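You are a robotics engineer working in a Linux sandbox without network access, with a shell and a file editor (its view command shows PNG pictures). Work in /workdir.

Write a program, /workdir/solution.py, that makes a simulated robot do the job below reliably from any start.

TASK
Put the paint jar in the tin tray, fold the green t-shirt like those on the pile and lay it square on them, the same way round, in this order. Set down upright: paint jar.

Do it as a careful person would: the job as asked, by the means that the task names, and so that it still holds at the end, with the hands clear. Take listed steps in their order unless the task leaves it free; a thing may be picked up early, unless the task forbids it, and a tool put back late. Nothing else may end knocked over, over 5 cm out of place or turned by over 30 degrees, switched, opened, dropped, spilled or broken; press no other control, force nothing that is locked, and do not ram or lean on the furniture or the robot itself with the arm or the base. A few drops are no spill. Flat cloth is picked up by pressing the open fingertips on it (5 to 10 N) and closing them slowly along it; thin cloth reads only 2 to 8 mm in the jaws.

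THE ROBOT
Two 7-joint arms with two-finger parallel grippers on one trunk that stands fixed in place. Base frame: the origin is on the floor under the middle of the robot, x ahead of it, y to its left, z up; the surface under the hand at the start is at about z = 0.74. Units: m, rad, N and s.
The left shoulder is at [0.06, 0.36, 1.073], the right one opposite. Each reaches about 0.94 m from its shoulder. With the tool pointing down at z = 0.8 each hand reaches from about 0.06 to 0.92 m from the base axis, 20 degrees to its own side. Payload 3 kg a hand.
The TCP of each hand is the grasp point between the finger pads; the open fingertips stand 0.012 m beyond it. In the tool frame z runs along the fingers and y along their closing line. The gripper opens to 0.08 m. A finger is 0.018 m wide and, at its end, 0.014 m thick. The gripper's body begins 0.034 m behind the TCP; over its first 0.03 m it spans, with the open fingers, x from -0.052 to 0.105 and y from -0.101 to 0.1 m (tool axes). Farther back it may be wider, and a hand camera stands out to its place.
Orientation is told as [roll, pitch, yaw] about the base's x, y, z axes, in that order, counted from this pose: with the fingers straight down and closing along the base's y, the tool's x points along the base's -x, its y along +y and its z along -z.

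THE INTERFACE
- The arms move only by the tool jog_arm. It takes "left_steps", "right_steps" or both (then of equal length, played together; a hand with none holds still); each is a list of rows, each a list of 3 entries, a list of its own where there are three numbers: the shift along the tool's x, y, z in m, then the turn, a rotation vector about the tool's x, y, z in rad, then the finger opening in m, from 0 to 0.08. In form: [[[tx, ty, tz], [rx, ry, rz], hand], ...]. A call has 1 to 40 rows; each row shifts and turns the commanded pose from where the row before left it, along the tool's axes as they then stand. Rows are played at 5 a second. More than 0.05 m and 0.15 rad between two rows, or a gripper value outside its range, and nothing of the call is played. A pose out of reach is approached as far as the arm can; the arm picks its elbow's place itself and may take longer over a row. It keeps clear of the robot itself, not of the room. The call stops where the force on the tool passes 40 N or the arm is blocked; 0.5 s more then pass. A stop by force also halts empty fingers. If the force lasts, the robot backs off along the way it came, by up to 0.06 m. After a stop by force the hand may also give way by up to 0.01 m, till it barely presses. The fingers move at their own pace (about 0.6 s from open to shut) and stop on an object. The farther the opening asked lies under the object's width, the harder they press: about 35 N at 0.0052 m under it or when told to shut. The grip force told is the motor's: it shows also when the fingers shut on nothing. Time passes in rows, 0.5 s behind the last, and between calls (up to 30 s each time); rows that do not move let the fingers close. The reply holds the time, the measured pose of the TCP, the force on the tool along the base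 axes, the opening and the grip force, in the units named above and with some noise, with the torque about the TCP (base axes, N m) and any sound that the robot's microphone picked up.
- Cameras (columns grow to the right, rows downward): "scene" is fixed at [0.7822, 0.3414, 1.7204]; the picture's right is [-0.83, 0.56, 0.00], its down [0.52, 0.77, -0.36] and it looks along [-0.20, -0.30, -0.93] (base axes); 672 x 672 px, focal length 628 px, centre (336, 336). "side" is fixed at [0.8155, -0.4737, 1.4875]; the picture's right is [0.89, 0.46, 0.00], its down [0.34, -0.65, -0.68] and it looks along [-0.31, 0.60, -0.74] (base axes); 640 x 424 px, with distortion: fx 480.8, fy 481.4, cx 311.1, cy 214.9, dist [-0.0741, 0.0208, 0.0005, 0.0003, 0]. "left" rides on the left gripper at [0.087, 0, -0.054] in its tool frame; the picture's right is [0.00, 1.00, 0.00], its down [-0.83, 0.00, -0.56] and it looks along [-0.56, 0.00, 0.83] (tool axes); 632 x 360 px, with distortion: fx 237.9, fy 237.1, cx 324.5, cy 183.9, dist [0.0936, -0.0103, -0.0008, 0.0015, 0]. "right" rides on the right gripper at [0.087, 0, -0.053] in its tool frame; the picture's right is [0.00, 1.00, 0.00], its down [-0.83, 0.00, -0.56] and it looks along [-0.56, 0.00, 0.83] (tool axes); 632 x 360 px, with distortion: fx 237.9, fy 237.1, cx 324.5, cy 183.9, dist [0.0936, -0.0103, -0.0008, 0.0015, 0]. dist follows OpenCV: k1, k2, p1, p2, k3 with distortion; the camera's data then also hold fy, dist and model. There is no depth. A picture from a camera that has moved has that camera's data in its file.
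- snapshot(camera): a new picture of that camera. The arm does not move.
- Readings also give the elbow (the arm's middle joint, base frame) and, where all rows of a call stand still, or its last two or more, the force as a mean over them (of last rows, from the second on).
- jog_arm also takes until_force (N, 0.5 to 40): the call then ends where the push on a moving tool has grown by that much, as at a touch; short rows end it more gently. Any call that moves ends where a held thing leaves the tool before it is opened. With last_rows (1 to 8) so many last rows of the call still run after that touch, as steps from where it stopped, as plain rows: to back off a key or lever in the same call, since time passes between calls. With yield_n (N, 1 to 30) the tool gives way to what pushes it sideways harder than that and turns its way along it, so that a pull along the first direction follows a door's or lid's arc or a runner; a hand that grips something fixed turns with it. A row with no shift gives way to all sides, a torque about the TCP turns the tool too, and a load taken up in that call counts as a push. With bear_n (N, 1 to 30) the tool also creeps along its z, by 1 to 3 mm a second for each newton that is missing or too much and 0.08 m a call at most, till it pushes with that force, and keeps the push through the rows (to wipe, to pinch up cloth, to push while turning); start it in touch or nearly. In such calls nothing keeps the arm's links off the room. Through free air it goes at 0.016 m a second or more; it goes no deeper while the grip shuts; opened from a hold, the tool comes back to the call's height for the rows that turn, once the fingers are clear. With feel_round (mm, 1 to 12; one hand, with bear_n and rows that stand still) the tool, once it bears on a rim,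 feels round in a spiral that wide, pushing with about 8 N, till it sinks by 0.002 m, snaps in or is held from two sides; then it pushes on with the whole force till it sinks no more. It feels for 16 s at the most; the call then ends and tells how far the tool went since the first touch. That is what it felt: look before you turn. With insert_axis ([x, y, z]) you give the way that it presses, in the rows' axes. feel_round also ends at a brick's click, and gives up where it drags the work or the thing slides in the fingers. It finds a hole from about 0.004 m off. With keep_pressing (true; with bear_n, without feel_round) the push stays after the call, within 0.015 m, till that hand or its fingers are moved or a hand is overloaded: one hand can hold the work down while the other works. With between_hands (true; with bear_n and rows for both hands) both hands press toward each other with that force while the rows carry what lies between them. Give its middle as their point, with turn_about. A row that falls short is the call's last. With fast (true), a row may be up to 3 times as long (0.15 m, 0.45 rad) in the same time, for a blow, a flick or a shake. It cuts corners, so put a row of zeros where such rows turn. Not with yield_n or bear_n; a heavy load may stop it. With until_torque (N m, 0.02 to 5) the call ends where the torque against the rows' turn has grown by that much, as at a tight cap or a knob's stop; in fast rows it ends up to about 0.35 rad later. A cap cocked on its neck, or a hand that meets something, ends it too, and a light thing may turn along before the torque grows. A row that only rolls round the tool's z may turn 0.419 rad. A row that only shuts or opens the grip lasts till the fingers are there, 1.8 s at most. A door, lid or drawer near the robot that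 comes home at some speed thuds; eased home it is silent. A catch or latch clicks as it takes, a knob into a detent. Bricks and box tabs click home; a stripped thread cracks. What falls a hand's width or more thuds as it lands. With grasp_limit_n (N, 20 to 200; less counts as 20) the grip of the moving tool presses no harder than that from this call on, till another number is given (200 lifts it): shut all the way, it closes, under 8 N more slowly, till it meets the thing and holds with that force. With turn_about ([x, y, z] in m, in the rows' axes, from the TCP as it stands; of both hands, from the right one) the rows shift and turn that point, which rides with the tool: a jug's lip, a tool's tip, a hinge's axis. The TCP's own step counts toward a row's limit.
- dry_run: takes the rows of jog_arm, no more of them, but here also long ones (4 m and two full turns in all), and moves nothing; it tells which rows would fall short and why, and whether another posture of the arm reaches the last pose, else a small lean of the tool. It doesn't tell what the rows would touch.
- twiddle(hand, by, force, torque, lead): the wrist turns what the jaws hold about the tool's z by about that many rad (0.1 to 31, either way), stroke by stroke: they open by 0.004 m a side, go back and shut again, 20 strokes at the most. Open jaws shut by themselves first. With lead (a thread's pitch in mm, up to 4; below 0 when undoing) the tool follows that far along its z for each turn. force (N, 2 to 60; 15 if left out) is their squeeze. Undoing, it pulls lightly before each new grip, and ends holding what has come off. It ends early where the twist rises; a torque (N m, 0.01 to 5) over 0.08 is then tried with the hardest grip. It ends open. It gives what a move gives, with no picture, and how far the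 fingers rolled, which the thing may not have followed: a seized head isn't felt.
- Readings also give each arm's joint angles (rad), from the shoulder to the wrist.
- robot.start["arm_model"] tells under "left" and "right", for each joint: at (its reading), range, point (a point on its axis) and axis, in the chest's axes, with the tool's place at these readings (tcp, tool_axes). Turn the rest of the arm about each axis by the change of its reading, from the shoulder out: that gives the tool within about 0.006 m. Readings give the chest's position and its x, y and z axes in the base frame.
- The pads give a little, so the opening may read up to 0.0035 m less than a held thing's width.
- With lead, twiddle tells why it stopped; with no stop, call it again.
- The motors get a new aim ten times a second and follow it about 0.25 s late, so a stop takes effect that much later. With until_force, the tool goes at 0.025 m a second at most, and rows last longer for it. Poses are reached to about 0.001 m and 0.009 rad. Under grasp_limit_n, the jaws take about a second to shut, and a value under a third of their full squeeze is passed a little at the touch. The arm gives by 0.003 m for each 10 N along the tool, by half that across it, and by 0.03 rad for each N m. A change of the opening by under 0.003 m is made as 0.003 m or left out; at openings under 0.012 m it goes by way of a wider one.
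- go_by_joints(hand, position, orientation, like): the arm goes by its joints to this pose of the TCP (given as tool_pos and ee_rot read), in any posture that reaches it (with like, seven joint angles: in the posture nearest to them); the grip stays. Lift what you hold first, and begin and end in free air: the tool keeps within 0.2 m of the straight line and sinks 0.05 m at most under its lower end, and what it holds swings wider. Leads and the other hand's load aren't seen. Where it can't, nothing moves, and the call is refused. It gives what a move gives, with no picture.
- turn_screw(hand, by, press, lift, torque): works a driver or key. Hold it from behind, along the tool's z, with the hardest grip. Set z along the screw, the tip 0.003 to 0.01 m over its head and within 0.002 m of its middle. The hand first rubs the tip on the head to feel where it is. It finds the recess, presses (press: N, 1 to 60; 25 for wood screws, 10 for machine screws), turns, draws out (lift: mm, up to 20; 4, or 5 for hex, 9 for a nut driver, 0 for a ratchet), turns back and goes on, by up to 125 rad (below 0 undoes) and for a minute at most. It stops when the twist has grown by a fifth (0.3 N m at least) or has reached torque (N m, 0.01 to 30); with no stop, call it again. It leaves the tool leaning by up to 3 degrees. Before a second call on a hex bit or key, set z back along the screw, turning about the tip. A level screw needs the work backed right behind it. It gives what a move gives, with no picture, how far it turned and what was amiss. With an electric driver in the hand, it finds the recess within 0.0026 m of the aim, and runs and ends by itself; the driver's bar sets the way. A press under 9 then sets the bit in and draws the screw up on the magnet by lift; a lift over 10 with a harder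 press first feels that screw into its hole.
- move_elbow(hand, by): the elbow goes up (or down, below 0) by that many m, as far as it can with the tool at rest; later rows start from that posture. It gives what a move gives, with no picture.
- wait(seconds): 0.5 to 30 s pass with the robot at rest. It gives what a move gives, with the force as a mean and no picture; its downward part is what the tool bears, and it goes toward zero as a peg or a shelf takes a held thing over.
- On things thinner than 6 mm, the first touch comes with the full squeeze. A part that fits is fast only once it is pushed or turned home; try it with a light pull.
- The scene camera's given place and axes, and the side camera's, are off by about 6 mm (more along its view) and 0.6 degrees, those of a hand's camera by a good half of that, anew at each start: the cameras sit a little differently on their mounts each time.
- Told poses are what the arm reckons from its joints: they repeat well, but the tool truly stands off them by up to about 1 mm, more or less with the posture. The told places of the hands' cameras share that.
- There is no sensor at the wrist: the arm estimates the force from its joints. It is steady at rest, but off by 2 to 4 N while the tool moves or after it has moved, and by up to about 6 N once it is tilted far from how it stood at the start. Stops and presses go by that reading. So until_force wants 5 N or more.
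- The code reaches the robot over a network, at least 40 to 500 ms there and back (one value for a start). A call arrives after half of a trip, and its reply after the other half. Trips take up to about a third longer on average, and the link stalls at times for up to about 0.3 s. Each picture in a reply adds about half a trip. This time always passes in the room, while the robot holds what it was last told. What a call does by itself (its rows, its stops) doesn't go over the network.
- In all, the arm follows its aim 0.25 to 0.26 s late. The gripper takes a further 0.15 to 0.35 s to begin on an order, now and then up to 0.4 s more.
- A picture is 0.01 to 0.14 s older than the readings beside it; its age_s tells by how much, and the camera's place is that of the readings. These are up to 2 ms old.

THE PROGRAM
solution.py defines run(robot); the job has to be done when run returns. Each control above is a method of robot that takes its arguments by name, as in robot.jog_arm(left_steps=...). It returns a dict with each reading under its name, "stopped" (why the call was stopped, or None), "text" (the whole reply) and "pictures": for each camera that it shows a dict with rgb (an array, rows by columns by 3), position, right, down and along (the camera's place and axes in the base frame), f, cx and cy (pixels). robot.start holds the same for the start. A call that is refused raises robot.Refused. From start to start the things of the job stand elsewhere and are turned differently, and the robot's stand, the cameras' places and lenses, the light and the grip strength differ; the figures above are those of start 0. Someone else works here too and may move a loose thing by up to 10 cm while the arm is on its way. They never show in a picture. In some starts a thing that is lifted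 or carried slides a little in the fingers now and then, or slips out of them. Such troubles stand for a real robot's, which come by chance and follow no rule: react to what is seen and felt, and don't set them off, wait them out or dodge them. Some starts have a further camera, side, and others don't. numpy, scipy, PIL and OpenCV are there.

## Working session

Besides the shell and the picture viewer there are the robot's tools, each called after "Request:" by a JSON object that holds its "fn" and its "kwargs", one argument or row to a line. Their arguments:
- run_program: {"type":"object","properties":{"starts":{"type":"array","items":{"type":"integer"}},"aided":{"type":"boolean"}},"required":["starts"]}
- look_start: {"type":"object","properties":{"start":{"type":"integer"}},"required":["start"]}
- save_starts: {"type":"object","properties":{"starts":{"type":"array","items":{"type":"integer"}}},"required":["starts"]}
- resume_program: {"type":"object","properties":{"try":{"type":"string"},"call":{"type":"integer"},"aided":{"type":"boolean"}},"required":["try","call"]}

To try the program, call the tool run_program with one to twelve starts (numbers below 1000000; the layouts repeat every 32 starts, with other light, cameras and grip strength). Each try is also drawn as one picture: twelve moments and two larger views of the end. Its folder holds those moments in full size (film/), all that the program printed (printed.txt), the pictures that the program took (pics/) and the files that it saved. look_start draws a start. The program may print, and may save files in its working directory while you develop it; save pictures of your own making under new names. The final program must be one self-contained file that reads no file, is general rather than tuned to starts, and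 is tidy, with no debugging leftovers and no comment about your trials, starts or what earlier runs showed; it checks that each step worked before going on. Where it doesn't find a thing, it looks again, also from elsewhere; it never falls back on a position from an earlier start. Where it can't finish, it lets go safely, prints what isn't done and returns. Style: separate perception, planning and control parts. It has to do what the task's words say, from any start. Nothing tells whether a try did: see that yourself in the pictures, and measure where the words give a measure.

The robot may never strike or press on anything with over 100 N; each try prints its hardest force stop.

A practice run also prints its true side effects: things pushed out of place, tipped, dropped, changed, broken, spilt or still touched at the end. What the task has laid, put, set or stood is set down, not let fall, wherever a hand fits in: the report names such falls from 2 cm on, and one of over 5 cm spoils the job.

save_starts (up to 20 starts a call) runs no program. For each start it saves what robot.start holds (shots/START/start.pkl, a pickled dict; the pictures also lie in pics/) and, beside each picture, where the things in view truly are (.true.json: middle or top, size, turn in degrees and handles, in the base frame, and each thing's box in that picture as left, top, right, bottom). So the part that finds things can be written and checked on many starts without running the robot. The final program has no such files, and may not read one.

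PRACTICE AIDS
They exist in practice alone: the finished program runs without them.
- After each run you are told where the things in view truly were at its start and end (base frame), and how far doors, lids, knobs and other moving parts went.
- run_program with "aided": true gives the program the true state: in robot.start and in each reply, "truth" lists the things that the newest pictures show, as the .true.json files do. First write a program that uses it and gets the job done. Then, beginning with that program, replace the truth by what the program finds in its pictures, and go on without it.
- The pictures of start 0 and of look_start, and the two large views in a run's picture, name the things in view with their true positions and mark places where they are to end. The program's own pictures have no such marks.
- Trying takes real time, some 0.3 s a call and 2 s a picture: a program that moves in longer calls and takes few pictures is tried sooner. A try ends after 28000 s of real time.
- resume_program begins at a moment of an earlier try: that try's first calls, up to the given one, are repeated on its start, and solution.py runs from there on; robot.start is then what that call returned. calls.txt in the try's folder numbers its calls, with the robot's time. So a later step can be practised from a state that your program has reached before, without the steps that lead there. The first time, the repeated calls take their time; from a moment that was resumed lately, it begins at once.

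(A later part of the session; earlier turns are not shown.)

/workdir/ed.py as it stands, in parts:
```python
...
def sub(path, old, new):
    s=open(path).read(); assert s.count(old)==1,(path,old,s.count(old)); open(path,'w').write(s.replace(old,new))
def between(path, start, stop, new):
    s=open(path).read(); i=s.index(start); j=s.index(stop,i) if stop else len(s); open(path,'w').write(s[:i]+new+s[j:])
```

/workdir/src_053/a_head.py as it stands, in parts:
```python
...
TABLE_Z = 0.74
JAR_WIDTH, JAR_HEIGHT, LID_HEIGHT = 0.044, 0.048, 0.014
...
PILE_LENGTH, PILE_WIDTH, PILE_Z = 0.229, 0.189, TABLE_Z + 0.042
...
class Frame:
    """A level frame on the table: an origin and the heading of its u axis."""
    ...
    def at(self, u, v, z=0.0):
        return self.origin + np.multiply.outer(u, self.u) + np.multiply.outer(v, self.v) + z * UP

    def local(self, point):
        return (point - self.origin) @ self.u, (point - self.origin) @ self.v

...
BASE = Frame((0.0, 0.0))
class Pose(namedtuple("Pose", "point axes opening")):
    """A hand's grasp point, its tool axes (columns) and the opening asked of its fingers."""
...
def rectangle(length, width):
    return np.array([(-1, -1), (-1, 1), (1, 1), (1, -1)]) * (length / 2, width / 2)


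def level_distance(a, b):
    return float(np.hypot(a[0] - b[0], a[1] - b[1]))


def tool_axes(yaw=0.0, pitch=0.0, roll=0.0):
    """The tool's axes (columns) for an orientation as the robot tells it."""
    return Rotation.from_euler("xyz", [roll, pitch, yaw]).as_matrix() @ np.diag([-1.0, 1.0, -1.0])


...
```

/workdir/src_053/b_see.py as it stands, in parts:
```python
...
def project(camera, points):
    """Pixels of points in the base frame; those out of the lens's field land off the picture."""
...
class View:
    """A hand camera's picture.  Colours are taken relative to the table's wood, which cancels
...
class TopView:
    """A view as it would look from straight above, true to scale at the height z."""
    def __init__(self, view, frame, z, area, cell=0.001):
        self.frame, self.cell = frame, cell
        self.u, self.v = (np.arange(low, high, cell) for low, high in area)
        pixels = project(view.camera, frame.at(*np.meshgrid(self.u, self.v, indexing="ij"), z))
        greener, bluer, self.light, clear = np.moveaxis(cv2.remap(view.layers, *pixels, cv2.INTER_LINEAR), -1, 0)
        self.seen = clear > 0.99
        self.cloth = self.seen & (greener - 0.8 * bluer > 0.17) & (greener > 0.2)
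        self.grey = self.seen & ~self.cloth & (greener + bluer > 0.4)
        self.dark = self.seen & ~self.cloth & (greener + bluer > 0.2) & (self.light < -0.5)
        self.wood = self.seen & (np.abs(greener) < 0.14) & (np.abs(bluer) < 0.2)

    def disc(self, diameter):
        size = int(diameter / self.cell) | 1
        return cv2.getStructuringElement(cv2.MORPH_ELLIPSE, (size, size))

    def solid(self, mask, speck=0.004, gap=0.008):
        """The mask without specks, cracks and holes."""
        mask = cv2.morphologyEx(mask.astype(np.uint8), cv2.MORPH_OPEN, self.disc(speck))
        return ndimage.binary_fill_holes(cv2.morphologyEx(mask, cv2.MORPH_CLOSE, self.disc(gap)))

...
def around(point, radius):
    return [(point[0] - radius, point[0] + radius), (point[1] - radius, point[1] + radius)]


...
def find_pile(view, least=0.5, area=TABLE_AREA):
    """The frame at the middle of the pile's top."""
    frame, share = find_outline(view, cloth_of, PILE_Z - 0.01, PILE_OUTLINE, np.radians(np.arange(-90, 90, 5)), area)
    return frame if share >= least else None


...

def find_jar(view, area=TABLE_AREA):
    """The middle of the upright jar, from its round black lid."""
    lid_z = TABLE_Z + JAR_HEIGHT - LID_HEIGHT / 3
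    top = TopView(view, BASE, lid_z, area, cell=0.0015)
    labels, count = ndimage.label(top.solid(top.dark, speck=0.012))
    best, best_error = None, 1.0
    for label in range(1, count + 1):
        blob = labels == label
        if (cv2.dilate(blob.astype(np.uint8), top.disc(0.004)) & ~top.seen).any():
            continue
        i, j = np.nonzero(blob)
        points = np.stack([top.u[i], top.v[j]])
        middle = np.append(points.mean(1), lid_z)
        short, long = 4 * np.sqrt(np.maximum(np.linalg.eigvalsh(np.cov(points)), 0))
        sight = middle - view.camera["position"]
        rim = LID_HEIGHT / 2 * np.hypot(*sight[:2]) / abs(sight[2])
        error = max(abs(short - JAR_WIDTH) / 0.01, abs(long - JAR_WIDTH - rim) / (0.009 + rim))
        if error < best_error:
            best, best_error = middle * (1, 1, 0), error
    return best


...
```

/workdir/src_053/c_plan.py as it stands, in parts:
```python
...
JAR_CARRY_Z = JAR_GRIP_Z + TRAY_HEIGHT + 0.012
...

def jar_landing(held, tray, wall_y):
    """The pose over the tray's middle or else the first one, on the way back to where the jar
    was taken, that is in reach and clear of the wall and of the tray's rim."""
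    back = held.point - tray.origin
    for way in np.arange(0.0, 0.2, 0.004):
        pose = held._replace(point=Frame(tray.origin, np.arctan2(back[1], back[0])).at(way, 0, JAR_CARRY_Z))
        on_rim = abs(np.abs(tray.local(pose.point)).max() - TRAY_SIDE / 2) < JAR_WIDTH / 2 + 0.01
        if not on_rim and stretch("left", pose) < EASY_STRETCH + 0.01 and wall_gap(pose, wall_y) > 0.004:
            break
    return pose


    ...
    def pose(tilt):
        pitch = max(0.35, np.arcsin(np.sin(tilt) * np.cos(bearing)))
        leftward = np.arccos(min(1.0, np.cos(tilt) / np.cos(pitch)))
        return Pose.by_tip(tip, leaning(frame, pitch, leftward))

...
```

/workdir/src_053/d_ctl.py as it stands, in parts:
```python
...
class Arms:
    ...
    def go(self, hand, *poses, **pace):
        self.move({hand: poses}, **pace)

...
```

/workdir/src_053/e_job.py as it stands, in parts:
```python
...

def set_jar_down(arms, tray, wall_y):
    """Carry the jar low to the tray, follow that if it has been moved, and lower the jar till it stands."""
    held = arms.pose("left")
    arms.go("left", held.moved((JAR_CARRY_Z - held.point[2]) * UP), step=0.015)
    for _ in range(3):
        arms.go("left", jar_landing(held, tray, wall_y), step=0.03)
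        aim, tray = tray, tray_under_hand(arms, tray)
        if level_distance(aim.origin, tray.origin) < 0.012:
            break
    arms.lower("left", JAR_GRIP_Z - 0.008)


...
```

Request:
{"fn": "run_program", "kwargs": {
  "starts": [353,355,356,361,363,364,365,371,372,374,379,383]
}}

```text
start 353: the program ran to its end; ended at 157 s after 92 calls; force stops 0; side effects: none; picture: runs/053_start353/film.png
truly, at the start (base frame, m): paint jar middle [0.612, 0.181, 0.764], turned -23.0 degrees; tin tray top [0.837, 0.258, 0.744], turned -104.0 degrees; green t-shirt middle [0.628, -0.182, 0.742], its own corners (two of the hem, then the upper outer ends) [[0.427, -0.384, 0.742], [0.372, -0.056, 0.742], [0.7, 0.086, 0.743], [0.782, -0.412, 0.743]], the middle of its top edge [0.828, -0.149, 0.742], 100% lying open; folded green t-shirt middle [0.538, 0.379, 0.771], turned -89.0 degrees; folded green t-shirt middle [0.537, 0.37, 0.75], turned -92.0 degrees; tin tray middle [0.837, 0.258, 0.75], turned -104.0 degrees
truly, at the end (base frame, m): paint jar middle [0.838, 0.258, 0.768], turned -24.0 degrees; tin tray top [0.837, 0.258, 0.744], turned -104.0 degrees; green t-shirt middle [0.527, 0.384, 0.793], its own corners (two of the hem, then the upper outer ends) [[0.641, 0.436, 0.783], [0.619, 0.314, 0.788], [0.552, 0.374, 0.791], [0.556, 0.342, 0.783]], the middle of its top edge [0.636, 0.379, 0.789], 27% lying open; folded green t-shirt middle [0.538, 0.379, 0.771], turned -89.0 degrees; folded green t-shirt middle [0.537, 0.37, 0.75], turned -92.0 degrees

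start 355: the program ran to its end; ended at 184 s after 98 calls; force stops 0; side effects: none; picture: runs/053_start355/film.png
truly, at the start (base frame, m): paint jar middle [0.785, 0.201, 0.764], turned 78.0 degrees; tin tray top [0.752, 0.381, 0.744], turned -112.0 degrees; green t-shirt middle [0.645, -0.192, 0.742], its own corners (two of the hem, then the upper outer ends) [[0.434, -0.384, 0.742], [0.396, -0.054, 0.742], [0.73, 0.072, 0.743], [0.788, -0.43, 0.743]], the middle of its top edge [0.847, -0.169, 0.742], 100% lying open; folded green t-shirt middle [0.517, 0.344, 0.771], turned -99.0 degrees; folded green t-shirt middle [0.514, 0.331, 0.75], turned -102.0 degrees; tin tray middle [0.752, 0.381, 0.75], turned -112.0 degrees
truly, at the end (base frame, m): paint jar middle [0.752, 0.379, 0.768], turned 55.0 degrees; tin tray top [0.752, 0.381, 0.744], turned -112.0 degrees; green t-shirt middle [0.506, 0.35, 0.794], its own corners (two of the hem, then the upper outer ends) [[0.597, 0.361, 0.783], [0.596, 0.267, 0.788], [0.535, 0.314, 0.788], [0.48, 0.359, 0.783]], the middle of its top edge [0.609, 0.329, 0.788], 27% lying open; folded green t-shirt middle [0.518, 0.344, 0.771], turned -99.0 degrees; folded green t-shirt middle [0.514, 0.331, 0.75], turned -102.0 degrees; tin tray middle [0.752, 0.381, 0.75], turned -112.0 degrees

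start 356: the program ran to its end; ended at 172 s after 101 calls; force stops 0; side effects: none; picture: runs/053_start356/film.png
truly, at the start (base frame, m): paint jar middle [0.697, 0.277, 0.764], turned -109.0 degrees; tin tray top [0.767, 0.484, 0.744], turned -104.0 degrees; green t-shirt middle [0.614, -0.089, 0.742], its own corners (two of the hem, then the upper outer ends) [[0.4, -0.278, 0.742], [0.367, 0.054, 0.742], [0.704, 0.173, 0.743], [0.753, -0.329, 0.743]], the middle of its top edge [0.816, -0.07, 0.742], 100% lying open; folded green t-shirt middle [0.498, 0.408, 0.771], turned -90.0 degrees; folded green t-shirt middle [0.496, 0.399, 0.75], turned -93.0 degrees; tin tray middle [0.767, 0.484, 0.75], turned -104.0 degrees
truly, at the end (base frame, m): paint jar middle [0.766, 0.481, 0.768], turned -109.0 degrees; tin tray top [0.767, 0.484, 0.744], turned -104.0 degrees; green t-shirt middle [0.484, 0.402, 0.794], its own corners (two of the hem, then the upper outer ends) [[0.583, 0.441, 0.783], [0.58, 0.339, 0.787], [0.508, 0.431, 0.795], [0.48, 0.365, 0.783]], the middle of its top edge [0.593, 0.417, 0.786], 27% lying open; folded green t-shirt middle [0.498, 0.408, 0.771], turned -90.0 degrees; folded green t-shirt middle [0.496, 0.399, 0.75], turned -93.0 degrees
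Not done: the jar still in the tray at the end (the upright paint jar was not found).

start 361: the program ran to its end; ended at 171 s after 94 calls; force stops 0; side effects: none; picture: runs/053_start361/film.png
truly, at the start (base frame, m): paint jar middle [0.743, 0.203, 0.764], turned -86.0 degrees; tin tray top [0.742, 0.406, 0.744], turned -95.0 degrees; green t-shirt middle [0.558, -0.112, 0.742], its own corners (two of the hem, then the upper outer ends) [[0.35, -0.308, 0.742], [0.307, 0.022, 0.742], [0.639, 0.153, 0.743], [0.705, -0.347, 0.743]], the middle of its top edge [0.759, -0.086, 0.742], 100% lying open; folded green t-shirt middle [0.484, 0.356, 0.771], turned -79.0 degrees; folded green t-shirt middle [0.487, 0.354, 0.75], turned -82.0 degrees; tin tray middle [0.742, 0.406, 0.75], turned -95.0 degrees
truly, at the end (base frame, m): paint jar middle [0.746, 0.398, 0.768], turned -88.0 degrees; tin tray top [0.742, 0.406, 0.744], turned -95.0 degrees; green t-shirt middle [0.474, 0.348, 0.793], its own corners (two of the hem, then the upper outer ends) [[0.561, 0.426, 0.783], [0.581, 0.324, 0.785], [0.505, 0.335, 0.79], [0.497, 0.316, 0.783]], the middle of its top edge [0.584, 0.373, 0.783], 28% lying open; folded green t-shirt middle [0.484, 0.356, 0.771], turned -79.0 degrees; folded green t-shirt middle [0.487, 0.354, 0.75], turned -82.0 degrees

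start 363: the program ran to its end; ended at 194 s after 100 calls; force stops 0; side effects: none; picture: runs/053_start363/film.png
truly, at the start (base frame, m): paint jar middle [0.64, 0.183, 0.764], turned 101.0 degrees; tin tray top [0.83, 0.35, 0.744], turned -85.0 degrees; green t-shirt middle [0.701, -0.176, 0.742], its own corners (two of the hem, then the upper outer ends) [[0.46, -0.329, 0.742], [0.48, 0.003, 0.742], [0.83, 0.069, 0.743], [0.801, -0.435, 0.743]], the middle of its top edge [0.904, -0.188, 0.742], 100% lying open; folded green t-shirt middle [0.567, 0.358, 0.771], turned -99.0 degrees; folded green t-shirt middle [0.564, 0.345, 0.75], turned -102.0 degrees; tin tray middle [0.83, 0.35, 0.75], turned -85.0 degrees
truly, at the end (base frame, m): paint jar middle [0.825, 0.347, 0.768], turned 106.0 degrees; tin tray top [0.83, 0.35, 0.744], turned -85.0 degrees; green t-shirt middle [0.566, 0.375, 0.793], its own corners (two of the hem, then the upper outer ends) [[0.663, 0.467, 0.782], [0.659, 0.309, 0.787], [0.594, 0.367, 0.791], [0.598, 0.351, 0.783]], the middle of its top edge [0.676, 0.388, 0.783], 29% lying open; folded green t-shirt middle [0.575, 0.378, 0.771], turned -80.0 degrees; folded green t-shirt middle [0.565, 0.347, 0.75], turned -99.0 degrees

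start 364: the program ran to its end; ended at 163 s after 93 calls; force stops 0; side effects: none; picture: runs/053_start364/film.png
truly, at the start (base frame, m): paint jar middle [0.801, 0.166, 0.764], turned 95.0 degrees; tin tray top [0.859, 0.311, 0.744], turned -101.0 degrees; green t-shirt middle [0.641, -0.193, 0.742], its own corners (two of the hem, then the upper outer ends) [[0.419, -0.371, 0.742], [0.401, -0.039, 0.742], [0.742, 0.065, 0.744], [0.769, -0.439, 0.743]], the middle of its top edge [0.844, -0.182, 0.742], 100% lying open; folded green t-shirt middle [0.572, 0.329, 0.771], turned -89.0 degrees; folded green t-shirt middle [0.571, 0.32, 0.75], turned -91.0 degrees
truly, at the end (base frame, m): paint jar middle [0.858, 0.308, 0.768], turned 95.0 degrees; tin tray top [0.859, 0.311, 0.744], turned -101.0 degrees; green t-shirt middle [0.559, 0.325, 0.793], its own corners (two of the hem, then the upper outer ends) [[0.671, 0.41, 0.782], [0.649, 0.249, 0.787], [0.586, 0.363, 0.79], [0.562, 0.284, 0.783]], the middle of its top edge [0.668, 0.342, 0.789], 28% lying open; folded green t-shirt middle [0.572, 0.329, 0.771], turned -89.0 degrees; folded green t-shirt middle [0.571, 0.32, 0.75], turned -91.0 degrees

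start 365: the program ran to its end; ended at 151 s after 87 calls; force stops 0; side effects: none; picture: runs/053_start365/film.png
truly, at the start (base frame, m): paint jar middle [0.626, 0.203, 0.764], turned -127.0 degrees; tin tray top [0.683, 0.376, 0.744], turned -113.0 degrees; green t-shirt middle [0.494, -0.108, 0.742], its own corners (two of the hem, then the upper outer ends) [[0.27, -0.284, 0.742], [0.256, 0.049, 0.742], [0.598, 0.149, 0.743], [0.619, -0.355, 0.743]], the middle of its top edge [0.697, -0.099, 0.742], 100% lying open; folded green t-shirt middle [0.427, 0.287, 0.771], turned -96.0 degrees; folded green t-shirt middle [0.424, 0.273, 0.75], turned -99.0 degrees; tin tray middle [0.683, 0.376, 0.75], turned -113.0 degrees
truly, at the end (base frame, m): paint jar middle [0.684, 0.374, 0.768], turned -127.0 degrees; tin tray top [0.683, 0.376, 0.744], turned -113.0 degrees; green t-shirt middle [0.414, 0.283, 0.794], its own corners (two of the hem, then the upper outer ends) [[0.517, 0.322, 0.783], [0.512, 0.212, 0.789], [0.446, 0.279, 0.786], [0.414, 0.31, 0.785]], the middle of its top edge [0.517, 0.292, 0.79], 27% lying open; folded green t-shirt middle [0.427, 0.287, 0.771], turned -96.0 degrees; folded green t-shirt middle [0.424, 0.273, 0.75], turned -99.0 degrees

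start 371: the program ran to its end; ended at 166 s after 94 calls; force stops 0; side effects: none; picture: runs/053_start371/film.png
truly, at the start (base frame, m): paint jar middle [0.795, 0.205, 0.764], turned -115.0 degrees; tin tray top [0.767, 0.369, 0.744], turned -86.0 degrees; green t-shirt middle [0.633, -0.155, 0.742], its own corners (two of the hem, then the upper outer ends) [[0.475, -0.393, 0.742], [0.357, -0.081, 0.742], [0.651, 0.122, 0.743], [0.829, -0.351, 0.743]], the middle of its top edge [0.822, -0.083, 0.742], 100% lying open; folded green t-shirt middle [0.486, 0.224, 0.771], turned -84.0 degrees; folded green t-shirt middle [0.488, 0.219, 0.75], turned -87.0 degrees; tin tray middle [0.767, 0.369, 0.75], turned -86.0 degrees
truly, at the end (base frame, m): paint jar middle [0.767, 0.365, 0.768], turned -116.0 degrees; tin tray top [0.767, 0.369, 0.744], turned -86.0 degrees; green t-shirt middle [0.477, 0.215, 0.794], its own corners (two of the hem, then the upper outer ends) [[0.579, 0.301, 0.783], [0.585, 0.135, 0.787], [0.496, 0.241, 0.799], [0.461, 0.21, 0.783]], the middle of its top edge [0.579, 0.239, 0.79], 28% lying open; folded green t-shirt middle [0.486, 0.224, 0.771], turned -84.0 degrees; folded green t-shirt middle [0.488, 0.219, 0.75], turned -87.0 degrees

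start 372: the program ran to its end; ended at 205 s after 101 calls; force stops 0; side effects: none; picture: runs/053_start372/film.png
truly, at the start (base frame, m): paint jar middle [0.787, 0.154, 0.764], turned 171.0 degrees; tin tray top [0.82, 0.343, 0.744], turned -57.0 degrees; green t-shirt middle [0.605, -0.183, 0.742], its own corners (two of the hem, then the upper outer ends) [[0.379, -0.357, 0.742], [0.368, -0.025, 0.742], [0.711, 0.073, 0.743], [0.729, -0.431, 0.743]], the middle of its top edge [0.808, -0.176, 0.742], 100% lying open; folded green t-shirt middle [0.516, 0.228, 0.771], turned -81.0 degrees; folded green t-shirt middle [0.518, 0.226, 0.75], turned -83.0 degrees; tin tray middle [0.82, 0.343, 0.75], turned -57.0 degrees
truly, at the end (base frame, m): paint jar middle [0.818, 0.342, 0.768], turned 167.0 degrees; tin tray top [0.82, 0.343, 0.744], turned -57.0 degrees; green t-shirt middle [0.511, 0.218, 0.793], its own corners (two of the hem, then the upper outer ends) [[0.611, 0.291, 0.783], [0.615, 0.155, 0.787], [0.535, 0.25, 0.791], [0.532, 0.169, 0.783]], the middle of its top edge [0.616, 0.249, 0.788], 27% lying open; folded green t-shirt middle [0.516, 0.228, 0.771], turned -81.0 degrees; folded green t-shirt middle [0.518, 0.226, 0.75], turned -83.0 degrees

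start 374: the program ran to its end; ended at 161 s after 99 calls; force stops 0; side effects: none; picture: runs/053_start374/film.png
truly, at the start (base frame, m): paint jar middle [0.78, 0.175, 0.764], turned -163.0 degrees; tin tray top [0.663, 0.377, 0.744], turned -60.0 degrees; green t-shirt middle [0.55, -0.16, 0.742], its own corners (two of the hem, then the upper outer ends) [[0.294, -0.286, 0.742], [0.35, 0.043, 0.742], [0.705, 0.069, 0.743], [0.621, -0.428, 0.743]], the middle of its top edge [0.75, -0.194, 0.742], 100% lying open; folded green t-shirt middle [0.418, 0.286, 0.771], turned -95.0 degrees; folded green t-shirt middle [0.416, 0.273, 0.75], turned -97.0 degrees; tin tray middle [0.663, 0.377, 0.75], turned -60.0 degrees
truly, at the end (base frame, m): paint jar middle [0.664, 0.378, 0.768], turned -165.0 degrees; tin tray top [0.663, 0.377, 0.744], turned -60.0 degrees; green t-shirt middle [0.407, 0.285, 0.793], its own corners (two of the hem, then the upper outer ends) [[0.511, 0.331, 0.783], [0.515, 0.255, 0.789], [0.443, 0.25, 0.791], [0.422, 0.239, 0.783]], the middle of its top edge [0.519, 0.287, 0.788], 28% lying open; folded green t-shirt middle [0.418, 0.286, 0.771], turned -95.0 degrees; folded green t-shirt middle [0.416, 0.273, 0.75], turned -97.0 degrees; tin tray middle [0.663, 0.377, 0.75], turned -60.0 degrees
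Taking the jar again: stopped in row 3 (left hand): the held thing left the tool; the commanded pose is now the measured one

start 379: the program ran to its end; ended at 231 s after 122 calls; force stops 0; side effects: none; picture: runs/053_start379/film.png
truly, at the start (base frame, m): paint jar middle [0.711, 0.314, 0.764], turned 139.0 degrees; tin tray top [0.84, 0.388, 0.744], turned -116.0 degrees; green t-shirt middle [0.669, -0.074, 0.742], its own corners (two of the hem, then the upper outer ends) [[0.436, -0.239, 0.742], [0.439, 0.094, 0.742], [0.786, 0.177, 0.743], [0.782, -0.327, 0.743]], the middle of its top edge [0.872, -0.076, 0.742], 100% lying open; folded green t-shirt middle [0.576, 0.492, 0.771], turned -81.0 degrees; folded green t-shirt middle [0.578, 0.49, 0.75], turned -84.0 degrees
truly, at the end (base frame, m): paint jar middle [0.84, 0.392, 0.768], turned 139.0 degrees; tin tray top [0.84, 0.388, 0.744], turned -116.0 degrees; green t-shirt middle [0.575, 0.494, 0.793], its own corners (two of the hem, then the upper outer ends) [[0.665, 0.582, 0.783], [0.679, 0.418, 0.788], [0.614, 0.471, 0.786], [0.589, 0.464, 0.783]], the middle of its top edge [0.686, 0.518, 0.783], 29% lying open; folded green t-shirt middle [0.586, 0.491, 0.771], turned -81.0 degrees; folded green t-shirt middle [0.586, 0.499, 0.75], turned -82.0 degrees

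start 383: the program ran to its end; ended at 163 s after 90 calls; force stops 0; side effects: none; picture: runs/053_start383/film.png
truly, at the start (base frame, m): paint jar middle [0.769, 0.119, 0.764], turned 55.0 degrees; tin tray top [0.719, 0.353, 0.744], turned -125.0 degrees; green t-shirt middle [0.55, -0.159, 0.742], its own corners (two of the hem, then the upper outer ends) [[0.341, -0.353, 0.742], [0.3, -0.023, 0.742], [0.633, 0.105, 0.743], [0.695, -0.396, 0.743]], the middle of its top edge [0.751, -0.134, 0.742], 100% lying open; folded green t-shirt middle [0.419, 0.309, 0.771], turned -93.0 degrees; folded green t-shirt middle [0.417, 0.298, 0.75], turned -96.0 degrees; tin tray middle [0.719, 0.353, 0.75], turned -125.0 degrees
truly, at the end (base frame, m): paint jar middle [0.721, 0.354, 0.768], turned 55.0 degrees; tin tray top [0.719, 0.353, 0.744], turned -125.0 degrees; green t-shirt middle [0.411, 0.303, 0.794], its own corners (two of the hem, then the upper outer ends) [[0.518, 0.368, 0.783], [0.484, 0.208, 0.793], [0.444, 0.347, 0.798], [0.433, 0.261, 0.783]], the middle of its top edge [0.518, 0.299, 0.783], 27% lying open; folded green t-shirt middle [0.419, 0.309, 0.771], turned -93.0 degrees; folded green t-shirt middle [0.417, 0.298, 0.75], turned -96.0 degrees
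```

```bash
cd /workdir; python3 fv.py last
```

```text
   353 print off u   0 v  -5 yaw  -8 | beyond pile: near   1 far   7 right   8 left   8
   355 print off u  -5 v  -0 yaw   2 | beyond pile: near  -1 far   4 right   3 left   8
   356 print off u   2 v  -3 yaw  -1 | beyond pile: near   1 far   7 right   5 left   3
   361 print off u   3 v  -4 yaw   4 | beyond pile: near  -0 far   7 right  12 left   5
   363 print off u   6 v  -3 yaw   1 | beyond pile: near  -3 far   6 right  -5 left   9
   364 print off u  -1 v  -0 yaw   4 | beyond pile: near  -0 far   7 right  10 left   7
   365 print off u  -6 v   4 yaw  10 | beyond pile: near  -1 far   1 right  18 left   2
   371 print off u  -1 v  -4 yaw  -1 | beyond pile: near  -0 far   6 right  20 left  -1
   372 print off u   3 v  -4 yaw  -2 | beyond pile: near  -1 far  11 right  15 left  -3
   374 print off u   3 v  -1 yaw   3 | beyond pile: near  -0 far  14 right   7 left   8
   379 print off u  12 v   1 yaw  -0 | beyond pile: near -10 far  16 right  14 left  13
   383 print off u   1 v  -2 yaw  -0 | beyond pile: near  -1 far   4 right  15 left   0
```

View /workdir/tmp/a.png

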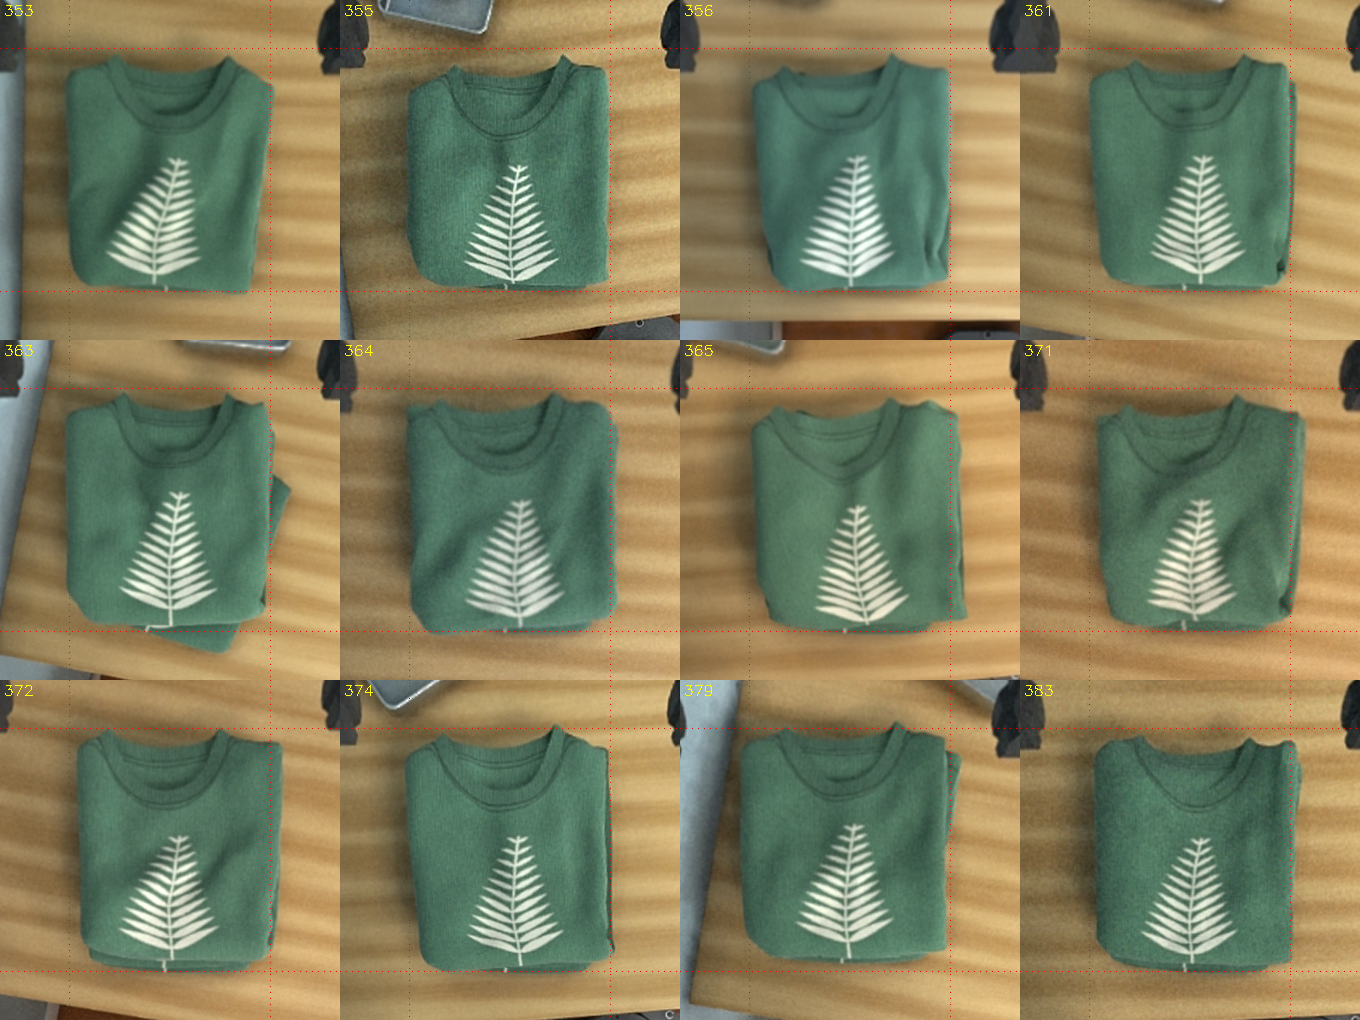

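```bash
cd /workdir; cat > /tmp/v.py <<'EOF'
import sys, cv2, json, glob, numpy as np
from PIL import Image
exec(open('src/a_head.py').read()+open('src/b_see.py').read())
def load(j):
    p={k:(np.array(v) if isinstance(v,list) else v) for k,v in json.load(open(j)).items()}
    p['rgb']=np.array(Image.open(j[:-4]+'png').convert('RGB')); return p
ims=[]
for j in sorted(glob.glob('runs/053_start363/pics/*_left.json'))[1:14]:
    p=load(j); v=View(p,0.08); t=find_pile(v); jar=find_jar(v)
    print(j[-13:],p['position'].round(2),t and (t.origin[:2].round(3),round(np.degrees(t.yaw))),None if jar is None else jar[:2].round(3))
for j in sorted(glob.glob('runs/053_start356/pics/*_left.json')):
    p=load(j)
    if p['position'][2]<1.15: continue
    v=View(p,0.08); jar=find_jar(v)
    print(j[-13:],p['position'].round(2),None if jar is None else jar[:2].round(3))
    lid_z = TABLE_Z + JAR_HEIGHT - LID_HEIGHT / 3
    t=TopView(v,BASE,lid_z,around((0.767,0.484),0.11),cell=0.0015)
    if int(j[-13:-10])>10:
        U,W=np.meshgrid(t.u,t.v,indexing='ij'); im=cv2.remap(p['rgb'],*project(p,BASE.at(U,W,lid_z)),cv2.INTER_CUBIC)[::-1,::-1,::-1]
        m=np.dstack([t.solid(t.dark,speck=0.012)*255,t.dark*255,t.seen*90])[::-1,::-1].astype(np.uint8)
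        ims.append(cv2.resize(np.vstack([im,m]),(180,360)))
cv2.imwrite('tmp/a.png',np.hstack(ims))
EOF
python3 /tmp/v.py
```

```text
002_left.json [0.44 0.28 1.23] (array([0.567, 0.356]), -9) [0.64  0.184]
003_left.json [0.44 0.28 1.23] (array([0.567, 0.357]), -9) [0.64  0.184]
004_left.json [0.44 0.28 1.23] (array([0.567, 0.357]), -9) [0.64  0.184]
007_left.json [0.53 0.14 0.95] None [0.642 0.183]
009_left.json [0.56 0.15 0.87] None None
013_left.json [0.44 0.28 1.23] (array([0.567, 0.356]), -10) [0.55  0.215]
014_left.json [0.44 0.28 1.23] (array([0.567, 0.356]), -10) [0.55  0.215]
016_left.json [0.47 0.13 0.95] (array([0.565, 0.341]), -5) [0.551 0.215]
019_left.json [0.49 0.15 0.87] None [0.552 0.216]
026_left.json [0.77 0.29 0.86] None None
032_left.json [0.44 0.28 1.23] (array([0.575, 0.376]), 11) [0.826 0.347]
033_left.json [0.44 0.28 1.23] (array([0.585, 0.36 ]), -89) [0.826 0.347]
083_left.json [0.58 0.42 1.13] (array([0.575, 0.377]), 10) [0.824 0.347]
002_left.json [0.44 0.28 1.23] [0.691 0.278]
003_left.json [0.44 0.28 1.23] [0.691 0.279]
004_left.json [0.44 0.28 1.23] [0.691 0.279]
021_left.json [0.44 0.28 1.23] None
022_left.json [0.44 0.28 1.23] None
024_left.json [0.52 0.32 1.18] [0.764 0.481]
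116_left.json [0.44 0.28 1.23] None
117_left.json [0.44 0.28 1.23] None
119_left.json [0.52 0.32 1.18] None
121_left.json [0.37 0.28 1.2 ] None
124_left.json [0.5  0.16 1.16] None
```

View /workdir/tmp/a.png

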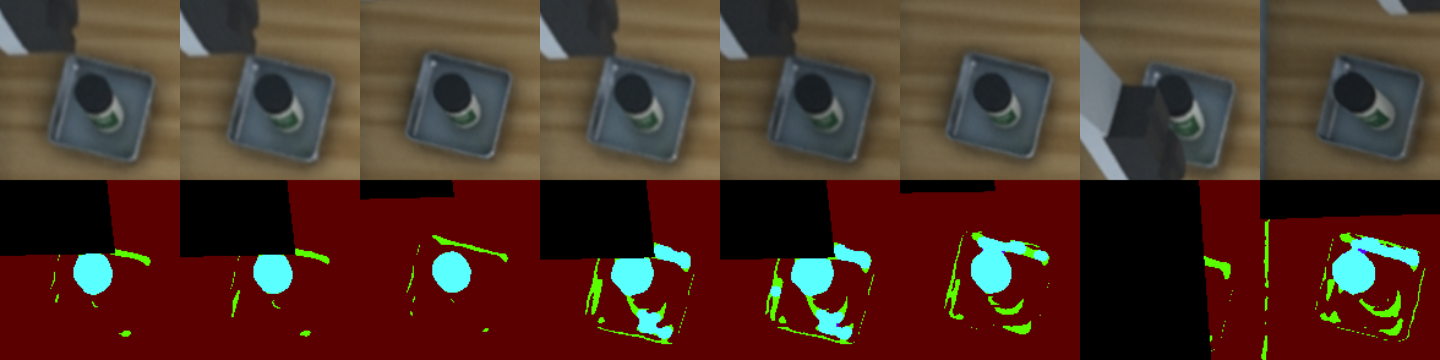

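```bash
cd /workdir; cp src/b_see.py /tmp/b_old.py; cat > /tmp/e7.py <<'EOF'
exec(open('/workdir/ed.py').read())
sub(B, "        self.dark = self.seen & ~self.cloth & (greener + bluer > 0.2) & (self.light < -0.5)\n",
       "        self.neutral = self.seen & ~self.cloth & (greener + bluer > 0.2)\n")
sub(B, '''def find_jar(view''', '''def dark_blobs(top):
    """The dark, colourless patches that are seen whole, at several levels of darkness."""
    for level in (-0.5, -0.75, -1.0):
        labels, count = ndimage.label(top.solid(top.neutral & (top.light < level), speck=0.012))
        for label in range(1, count + 1):
            blob = labels == label
            if not (cv2.dilate(blob.astype(np.uint8), top.disc(0.004)) & ~top.seen).any():
                yield blob


def find_jar(view''')
between(B, '''    labels, count = ndimage.label(top.solid(top.dark''', '''        i, j = np.nonzero(blob)''', '''    best, best_error = None, 1.0
    for blob in dark_blobs(top):
''')
sub(C, "def jar_landing(", '''def jar_detour(start, end, pile):
    """The poses, if any, by which the carried jar goes round a corner of the pile."""
    half = np.array([PILE_LENGTH, PILE_WIDTH]) / 2 + JAR_WIDTH / 2 + 0.02

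    def cost(detour):
        places = [pile.local(pose.point) for pose in (start, *detour, end)]
        way = np.vstack([np.linspace(a, b, 40) for a, b in zip(places, places[1:])])
        intrusion = np.maximum((half - np.abs(way[1:])).min(1), 0.0)
        return np.linalg.norm(np.diff(way, axis=0), axis=1) @ (1 + 1000 * intrusion) + 0.01 * len(detour)

    corners = [end._replace(point=pile.at(u, v, JAR_CARRY_Z)) for u, v in rectangle(*2 * half)]
    return min([[], *([corner] for corner in corners)], key=cost)


def jar_landing(''')
sub(E, "def set_jar_down(arms, tray, wall_y):", "def set_jar_down(arms, tray, pile, wall_y):")
sub(E, "                set_jar_down(arms, tray, wall_y)", "                set_jar_down(arms, tray, pile, wall_y)")
sub(E, '''        arms.go("left", jar_landing(held, tray, wall_y), step=0.03)
''', '''        landing = jar_landing(held, tray, wall_y)
        arms.go("left", *jar_detour(arms.pose("left"), landing, pile), landing, step=0.03)
''')
EOF
python3 /tmp/e7.py; cat > /tmp/v.py <<'EOF'
import sys, cv2, json, glob, numpy as np, pickle
from PIL import Image
from multiprocessing import Pool
O={}; exec(open('src/a_head.py').read()+open('/tmp/b_old.py').read(),O)
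exec(open('src/a_head.py').read()+open('src/b_see.py').read()+open('src/c_plan.py').read())
def load(j):
    p={k:(np.array(v) if isinstance(v,list) else v) for k,v in json.load(open(j)).items()}
    p['rgb']=np.array(Image.open(j[:-4]+'png').convert('RGB')); return p
def one(j):
    p=load(j); v=View(p,0.08); a,b=O['find_jar'](v),find_jar(v); lid=np.nan
    if b is not None:
        t=TopView(v,BASE,0.783,around(b,0.008)); lid=np.median(t.light)
    return j,a,b,lid
js=[j for d in sorted(glob.glob('runs/04[89]_*')+glob.glob('runs/05[03]_*')) for j in sorted(glob.glob(d+'/pics/*_left.json'))[1:]]
js=[j for j in js if json.load(open(j))['position'][2]>1.15 or int(j[-13:-10])<13]
R=Pool(4).map(one,js)
print(len(R),'old miss',sum(r[1] is None for r in R),'new miss',sum(r[2] is None for r in R))
d=np.array([level_distance(r[1],r[2]) for r in R if r[1] is not None and r[2] is not None]); print('diff mm',np.percentile(1000*d,[50,95,99,100]).round(1))
print('lid light',np.nanpercentile([r[3] for r in R],[0,5,50,95,100]).round(2))
for r in R:
    if (r[1] is None)!=(r[2] is None): print(r[0][9:17],r[0][-13:-10],r[1] is not None and r[1][:2].round(3),r[2] is not None and r[2][:2].round(3))
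pile=Frame((0.567,0.356),-0.17)
for j in ((0.55,0.215),(0.64,0.184),(0.7,0.15),(0.45,0.2),(0.6,0.1)):
    P=lambda x:Pose(np.array([*x,JAR_CARRY_Z]),tool_axes(),0)
    print(j,[p.point.round(3) for p in jar_detour(P(j),P((0.83,0.35)),pile)])
EOF
python3 /tmp/v.py
```

```text
442 old miss 47 new miss 15
diff mm [1.000e-01 2.400e+00 4.000e+00 4.607e+02]
lid light [-1.24 -1.13 -0.98 -0.87 -0.83]
start322 116 False [0.765 0.366]
start322 117 False [0.766 0.365]
start322 119 False [0.764 0.366]
start322 121 False [0.766 0.366]
start323 139 False [0.757 0.381]
start323 140 False [0.756 0.381]
start323 144 False [0.76  0.382]
start325 121 False [0.817 0.38 ]
start325 122 False [0.817 0.381]
start329 116 False [0.741 0.408]
start329 117 False [0.741 0.408]
start334 115 False [0.714 0.391]
start334 116 False [0.713 0.391]
start343 115 False [0.847 0.319]
start343 116 False [0.847 0.32 ]
start344 023 False [0.826 0.368]
start344 120 False [0.825 0.368]
start344 121 False [0.826 0.368]
start344 123 False [0.825 0.367]
start347 137 False [0.838 0.383]
start347 138 False [0.838 0.383]
start347 140 False [0.838 0.383]
start350 111 False [0.835 0.333]
start350 112 False [0.835 0.333]
start355 120 False [0.753 0.376]
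start355 121 False [0.753 0.376]
start356 021 False [0.762 0.48 ]
start356 022 False [0.762 0.48 ]
start356 119 False [0.764 0.481]
start356 124 False [0.763 0.478]
start379 146 False [0.836 0.395]
start379 149 False [0.836 0.395]
(0.55, 0.215) [array([0.698, 0.195, 0.807])]
(0.64, 0.184) [array([0.698, 0.195, 0.807])]
(0.7, 0.15) []
(0.45, 0.2) [array([0.698, 0.195, 0.807])]
(0.6, 0.1) [array([0.698, 0.195, 0.807])]
```

```bash
cd /workdir; cat /tmp/v.py; cat /tmp/e7.py; cat mk.sh; wc -l src/*.py
```

```text
import sys, cv2, json, glob, numpy as np, pickle
from PIL import Image
from multiprocessing import Pool
O={}; exec(open('src/a_head.py').read()+open('/tmp/b_old.py').read(),O)
exec(open('src/a_head.py').read()+open('src/b_see.py').read()+open('src/c_plan.py').read())
def load(j):
    p={k:(np.array(v) if isinstance(v,list) else v) for k,v in json.load(open(j)).items()}
    p['rgb']=np.array(Image.open(j[:-4]+'png').convert('RGB')); return p
def one(j):
    p=load(j); v=View(p,0.08); a,b=O['find_jar'](v),find_jar(v); lid=np.nan
    if b is not None:
        t=TopView(v,BASE,0.783,around(b,0.008)); lid=np.median(t.light)
    return j,a,b,lid
js=[j for d in sorted(glob.glob('runs/04[89]_*')+glob.glob('runs/05[03]_*')) for j in sorted(glob.glob(d+'/pics/*_left.json'))[1:]]
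js=[j for j in js if json.load(open(j))['position'][2]>1.15 or int(j[-13:-10])<13]
R=Pool(4).map(one,js)
print(len(R),'old miss',sum(r[1] is None for r in R),'new miss',sum(r[2] is None for r in R))
d=np.array([level_distance(r[1],r[2]) for r in R if r[1] is not None and r[2] is not None]); print('diff mm',np.percentile(1000*d,[50,95,99,100]).round(1))
print('lid light',np.nanpercentile([r[3] for r in R],[0,5,50,95,100]).round(2))
for r in R:
    if (r[1] is None)!=(r[2] is None): print(r[0][9:17],r[0][-13:-10],r[1] is not None and r[1][:2].round(3),r[2] is not None and r[2][:2].round(3))
pile=Frame((0.567,0.356),-0.17)
for j in ((0.55,0.215),(0.64,0.184),(0.7,0.15),(0.45,0.2),(0.6,0.1)):
    P=lambda x:Pose(np.array([*x,JAR_CARRY_Z]),tool_axes(),0)
    print(j,[p.point.round(3) for p in jar_detour(P(j),P((0.83,0.35)),pile)])
exec(open('/workdir/ed.py').read())
sub(B, "        self.dark = self.seen & ~self.cloth & (greener + bluer > 0.2) & (self.light < -0.5)\n",
       "        self.neutral = self.seen & ~self.cloth & (greener + bluer > 0.2)\n")
sub(B, '''def find_jar(view''', '''def dark_blobs(top):
    """The dark, colourless patches that are seen whole, at several levels of darkness."""
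    for level in (-0.5, -0.75, -1.0):
        labels, count = ndimage.label(top.solid(top.neutral & (top.light < level), speck=0.012))
        for label in range(1, count + 1):
            blob = labels == label
            if not (cv2.dilate(blob.astype(np.uint8), top.disc(0.004)) & ~top.seen).any():
                yield blob


def find_jar(view''')
between(B, '''    labels, count = ndimage.label(top.solid(top.dark''', '''        i, j = np.nonzero(blob)''', '''    best, best_error = None, 1.0
    for blob in dark_blobs(top):
''')
sub(C, "def jar_landing(", '''def jar_detour(start, end, pile):
    """The poses, if any, by which the carried jar goes round a corner of the pile."""
    half = np.array([PILE_LENGTH, PILE_WIDTH]) / 2 + JAR_WIDTH / 2 + 0.02

    def cost(detour):
        places = [pile.local(pose.point) for pose in (start, *detour, end)]
        way = np.vstack([np.linspace(a, b, 40) for a, b in zip(places, places[1:])])
        intrusion = np.maximum((half - np.abs(way[1:])).min(1), 0.0)
        return np.linalg.norm(np.diff(way, axis=0), axis=1) @ (1 + 1000 * intrusion) + 0.01 * len(detour)

    corners = [end._replace(point=pile.at(u, v, JAR_CARRY_Z)) for u, v in rectangle(*2 * half)]
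    return min([[], *([corner] for corner in corners)], key=cost)


def jar_landing(''')
sub(E, "def set_jar_down(arms, tray, wall_y):", "def set_jar_down(arms, tray, pile, wall_y):")
sub(E, "                set_jar_down(arms, tray, wall_y)", "                set_jar_down(arms, tray, pile, wall_y)")
sub(E, '''        arms.go("left", jar_landing(held, tray, wall_y), step=0.03)
''', '''        landing = jar_landing(held, tray, wall_y)
        arms.go("left", *jar_detour(arms.pose("left"), landing, pile), landing, step=0.03)
''')
#!/bin/bash
# mk.sh [extra dev files]
cd /workdir; cat src/a_head.py src/b_see.py src/c_plan.py src/d_ctl.py src/e_job.py "$@" > solution.py; python3 -m pyflakes solution.py 2>/dev/null | grep -v "imported but\|redefinition"; python3 -c "import ast;ast.parse(open('solution.py').read())"
  120 src/a_head.py
  274 src/b_see.py
  370 src/c_plan.py
  138 src/d_ctl.py
  317 src/e_job.py
   58 src/z_dbg.py
 1277 total
```

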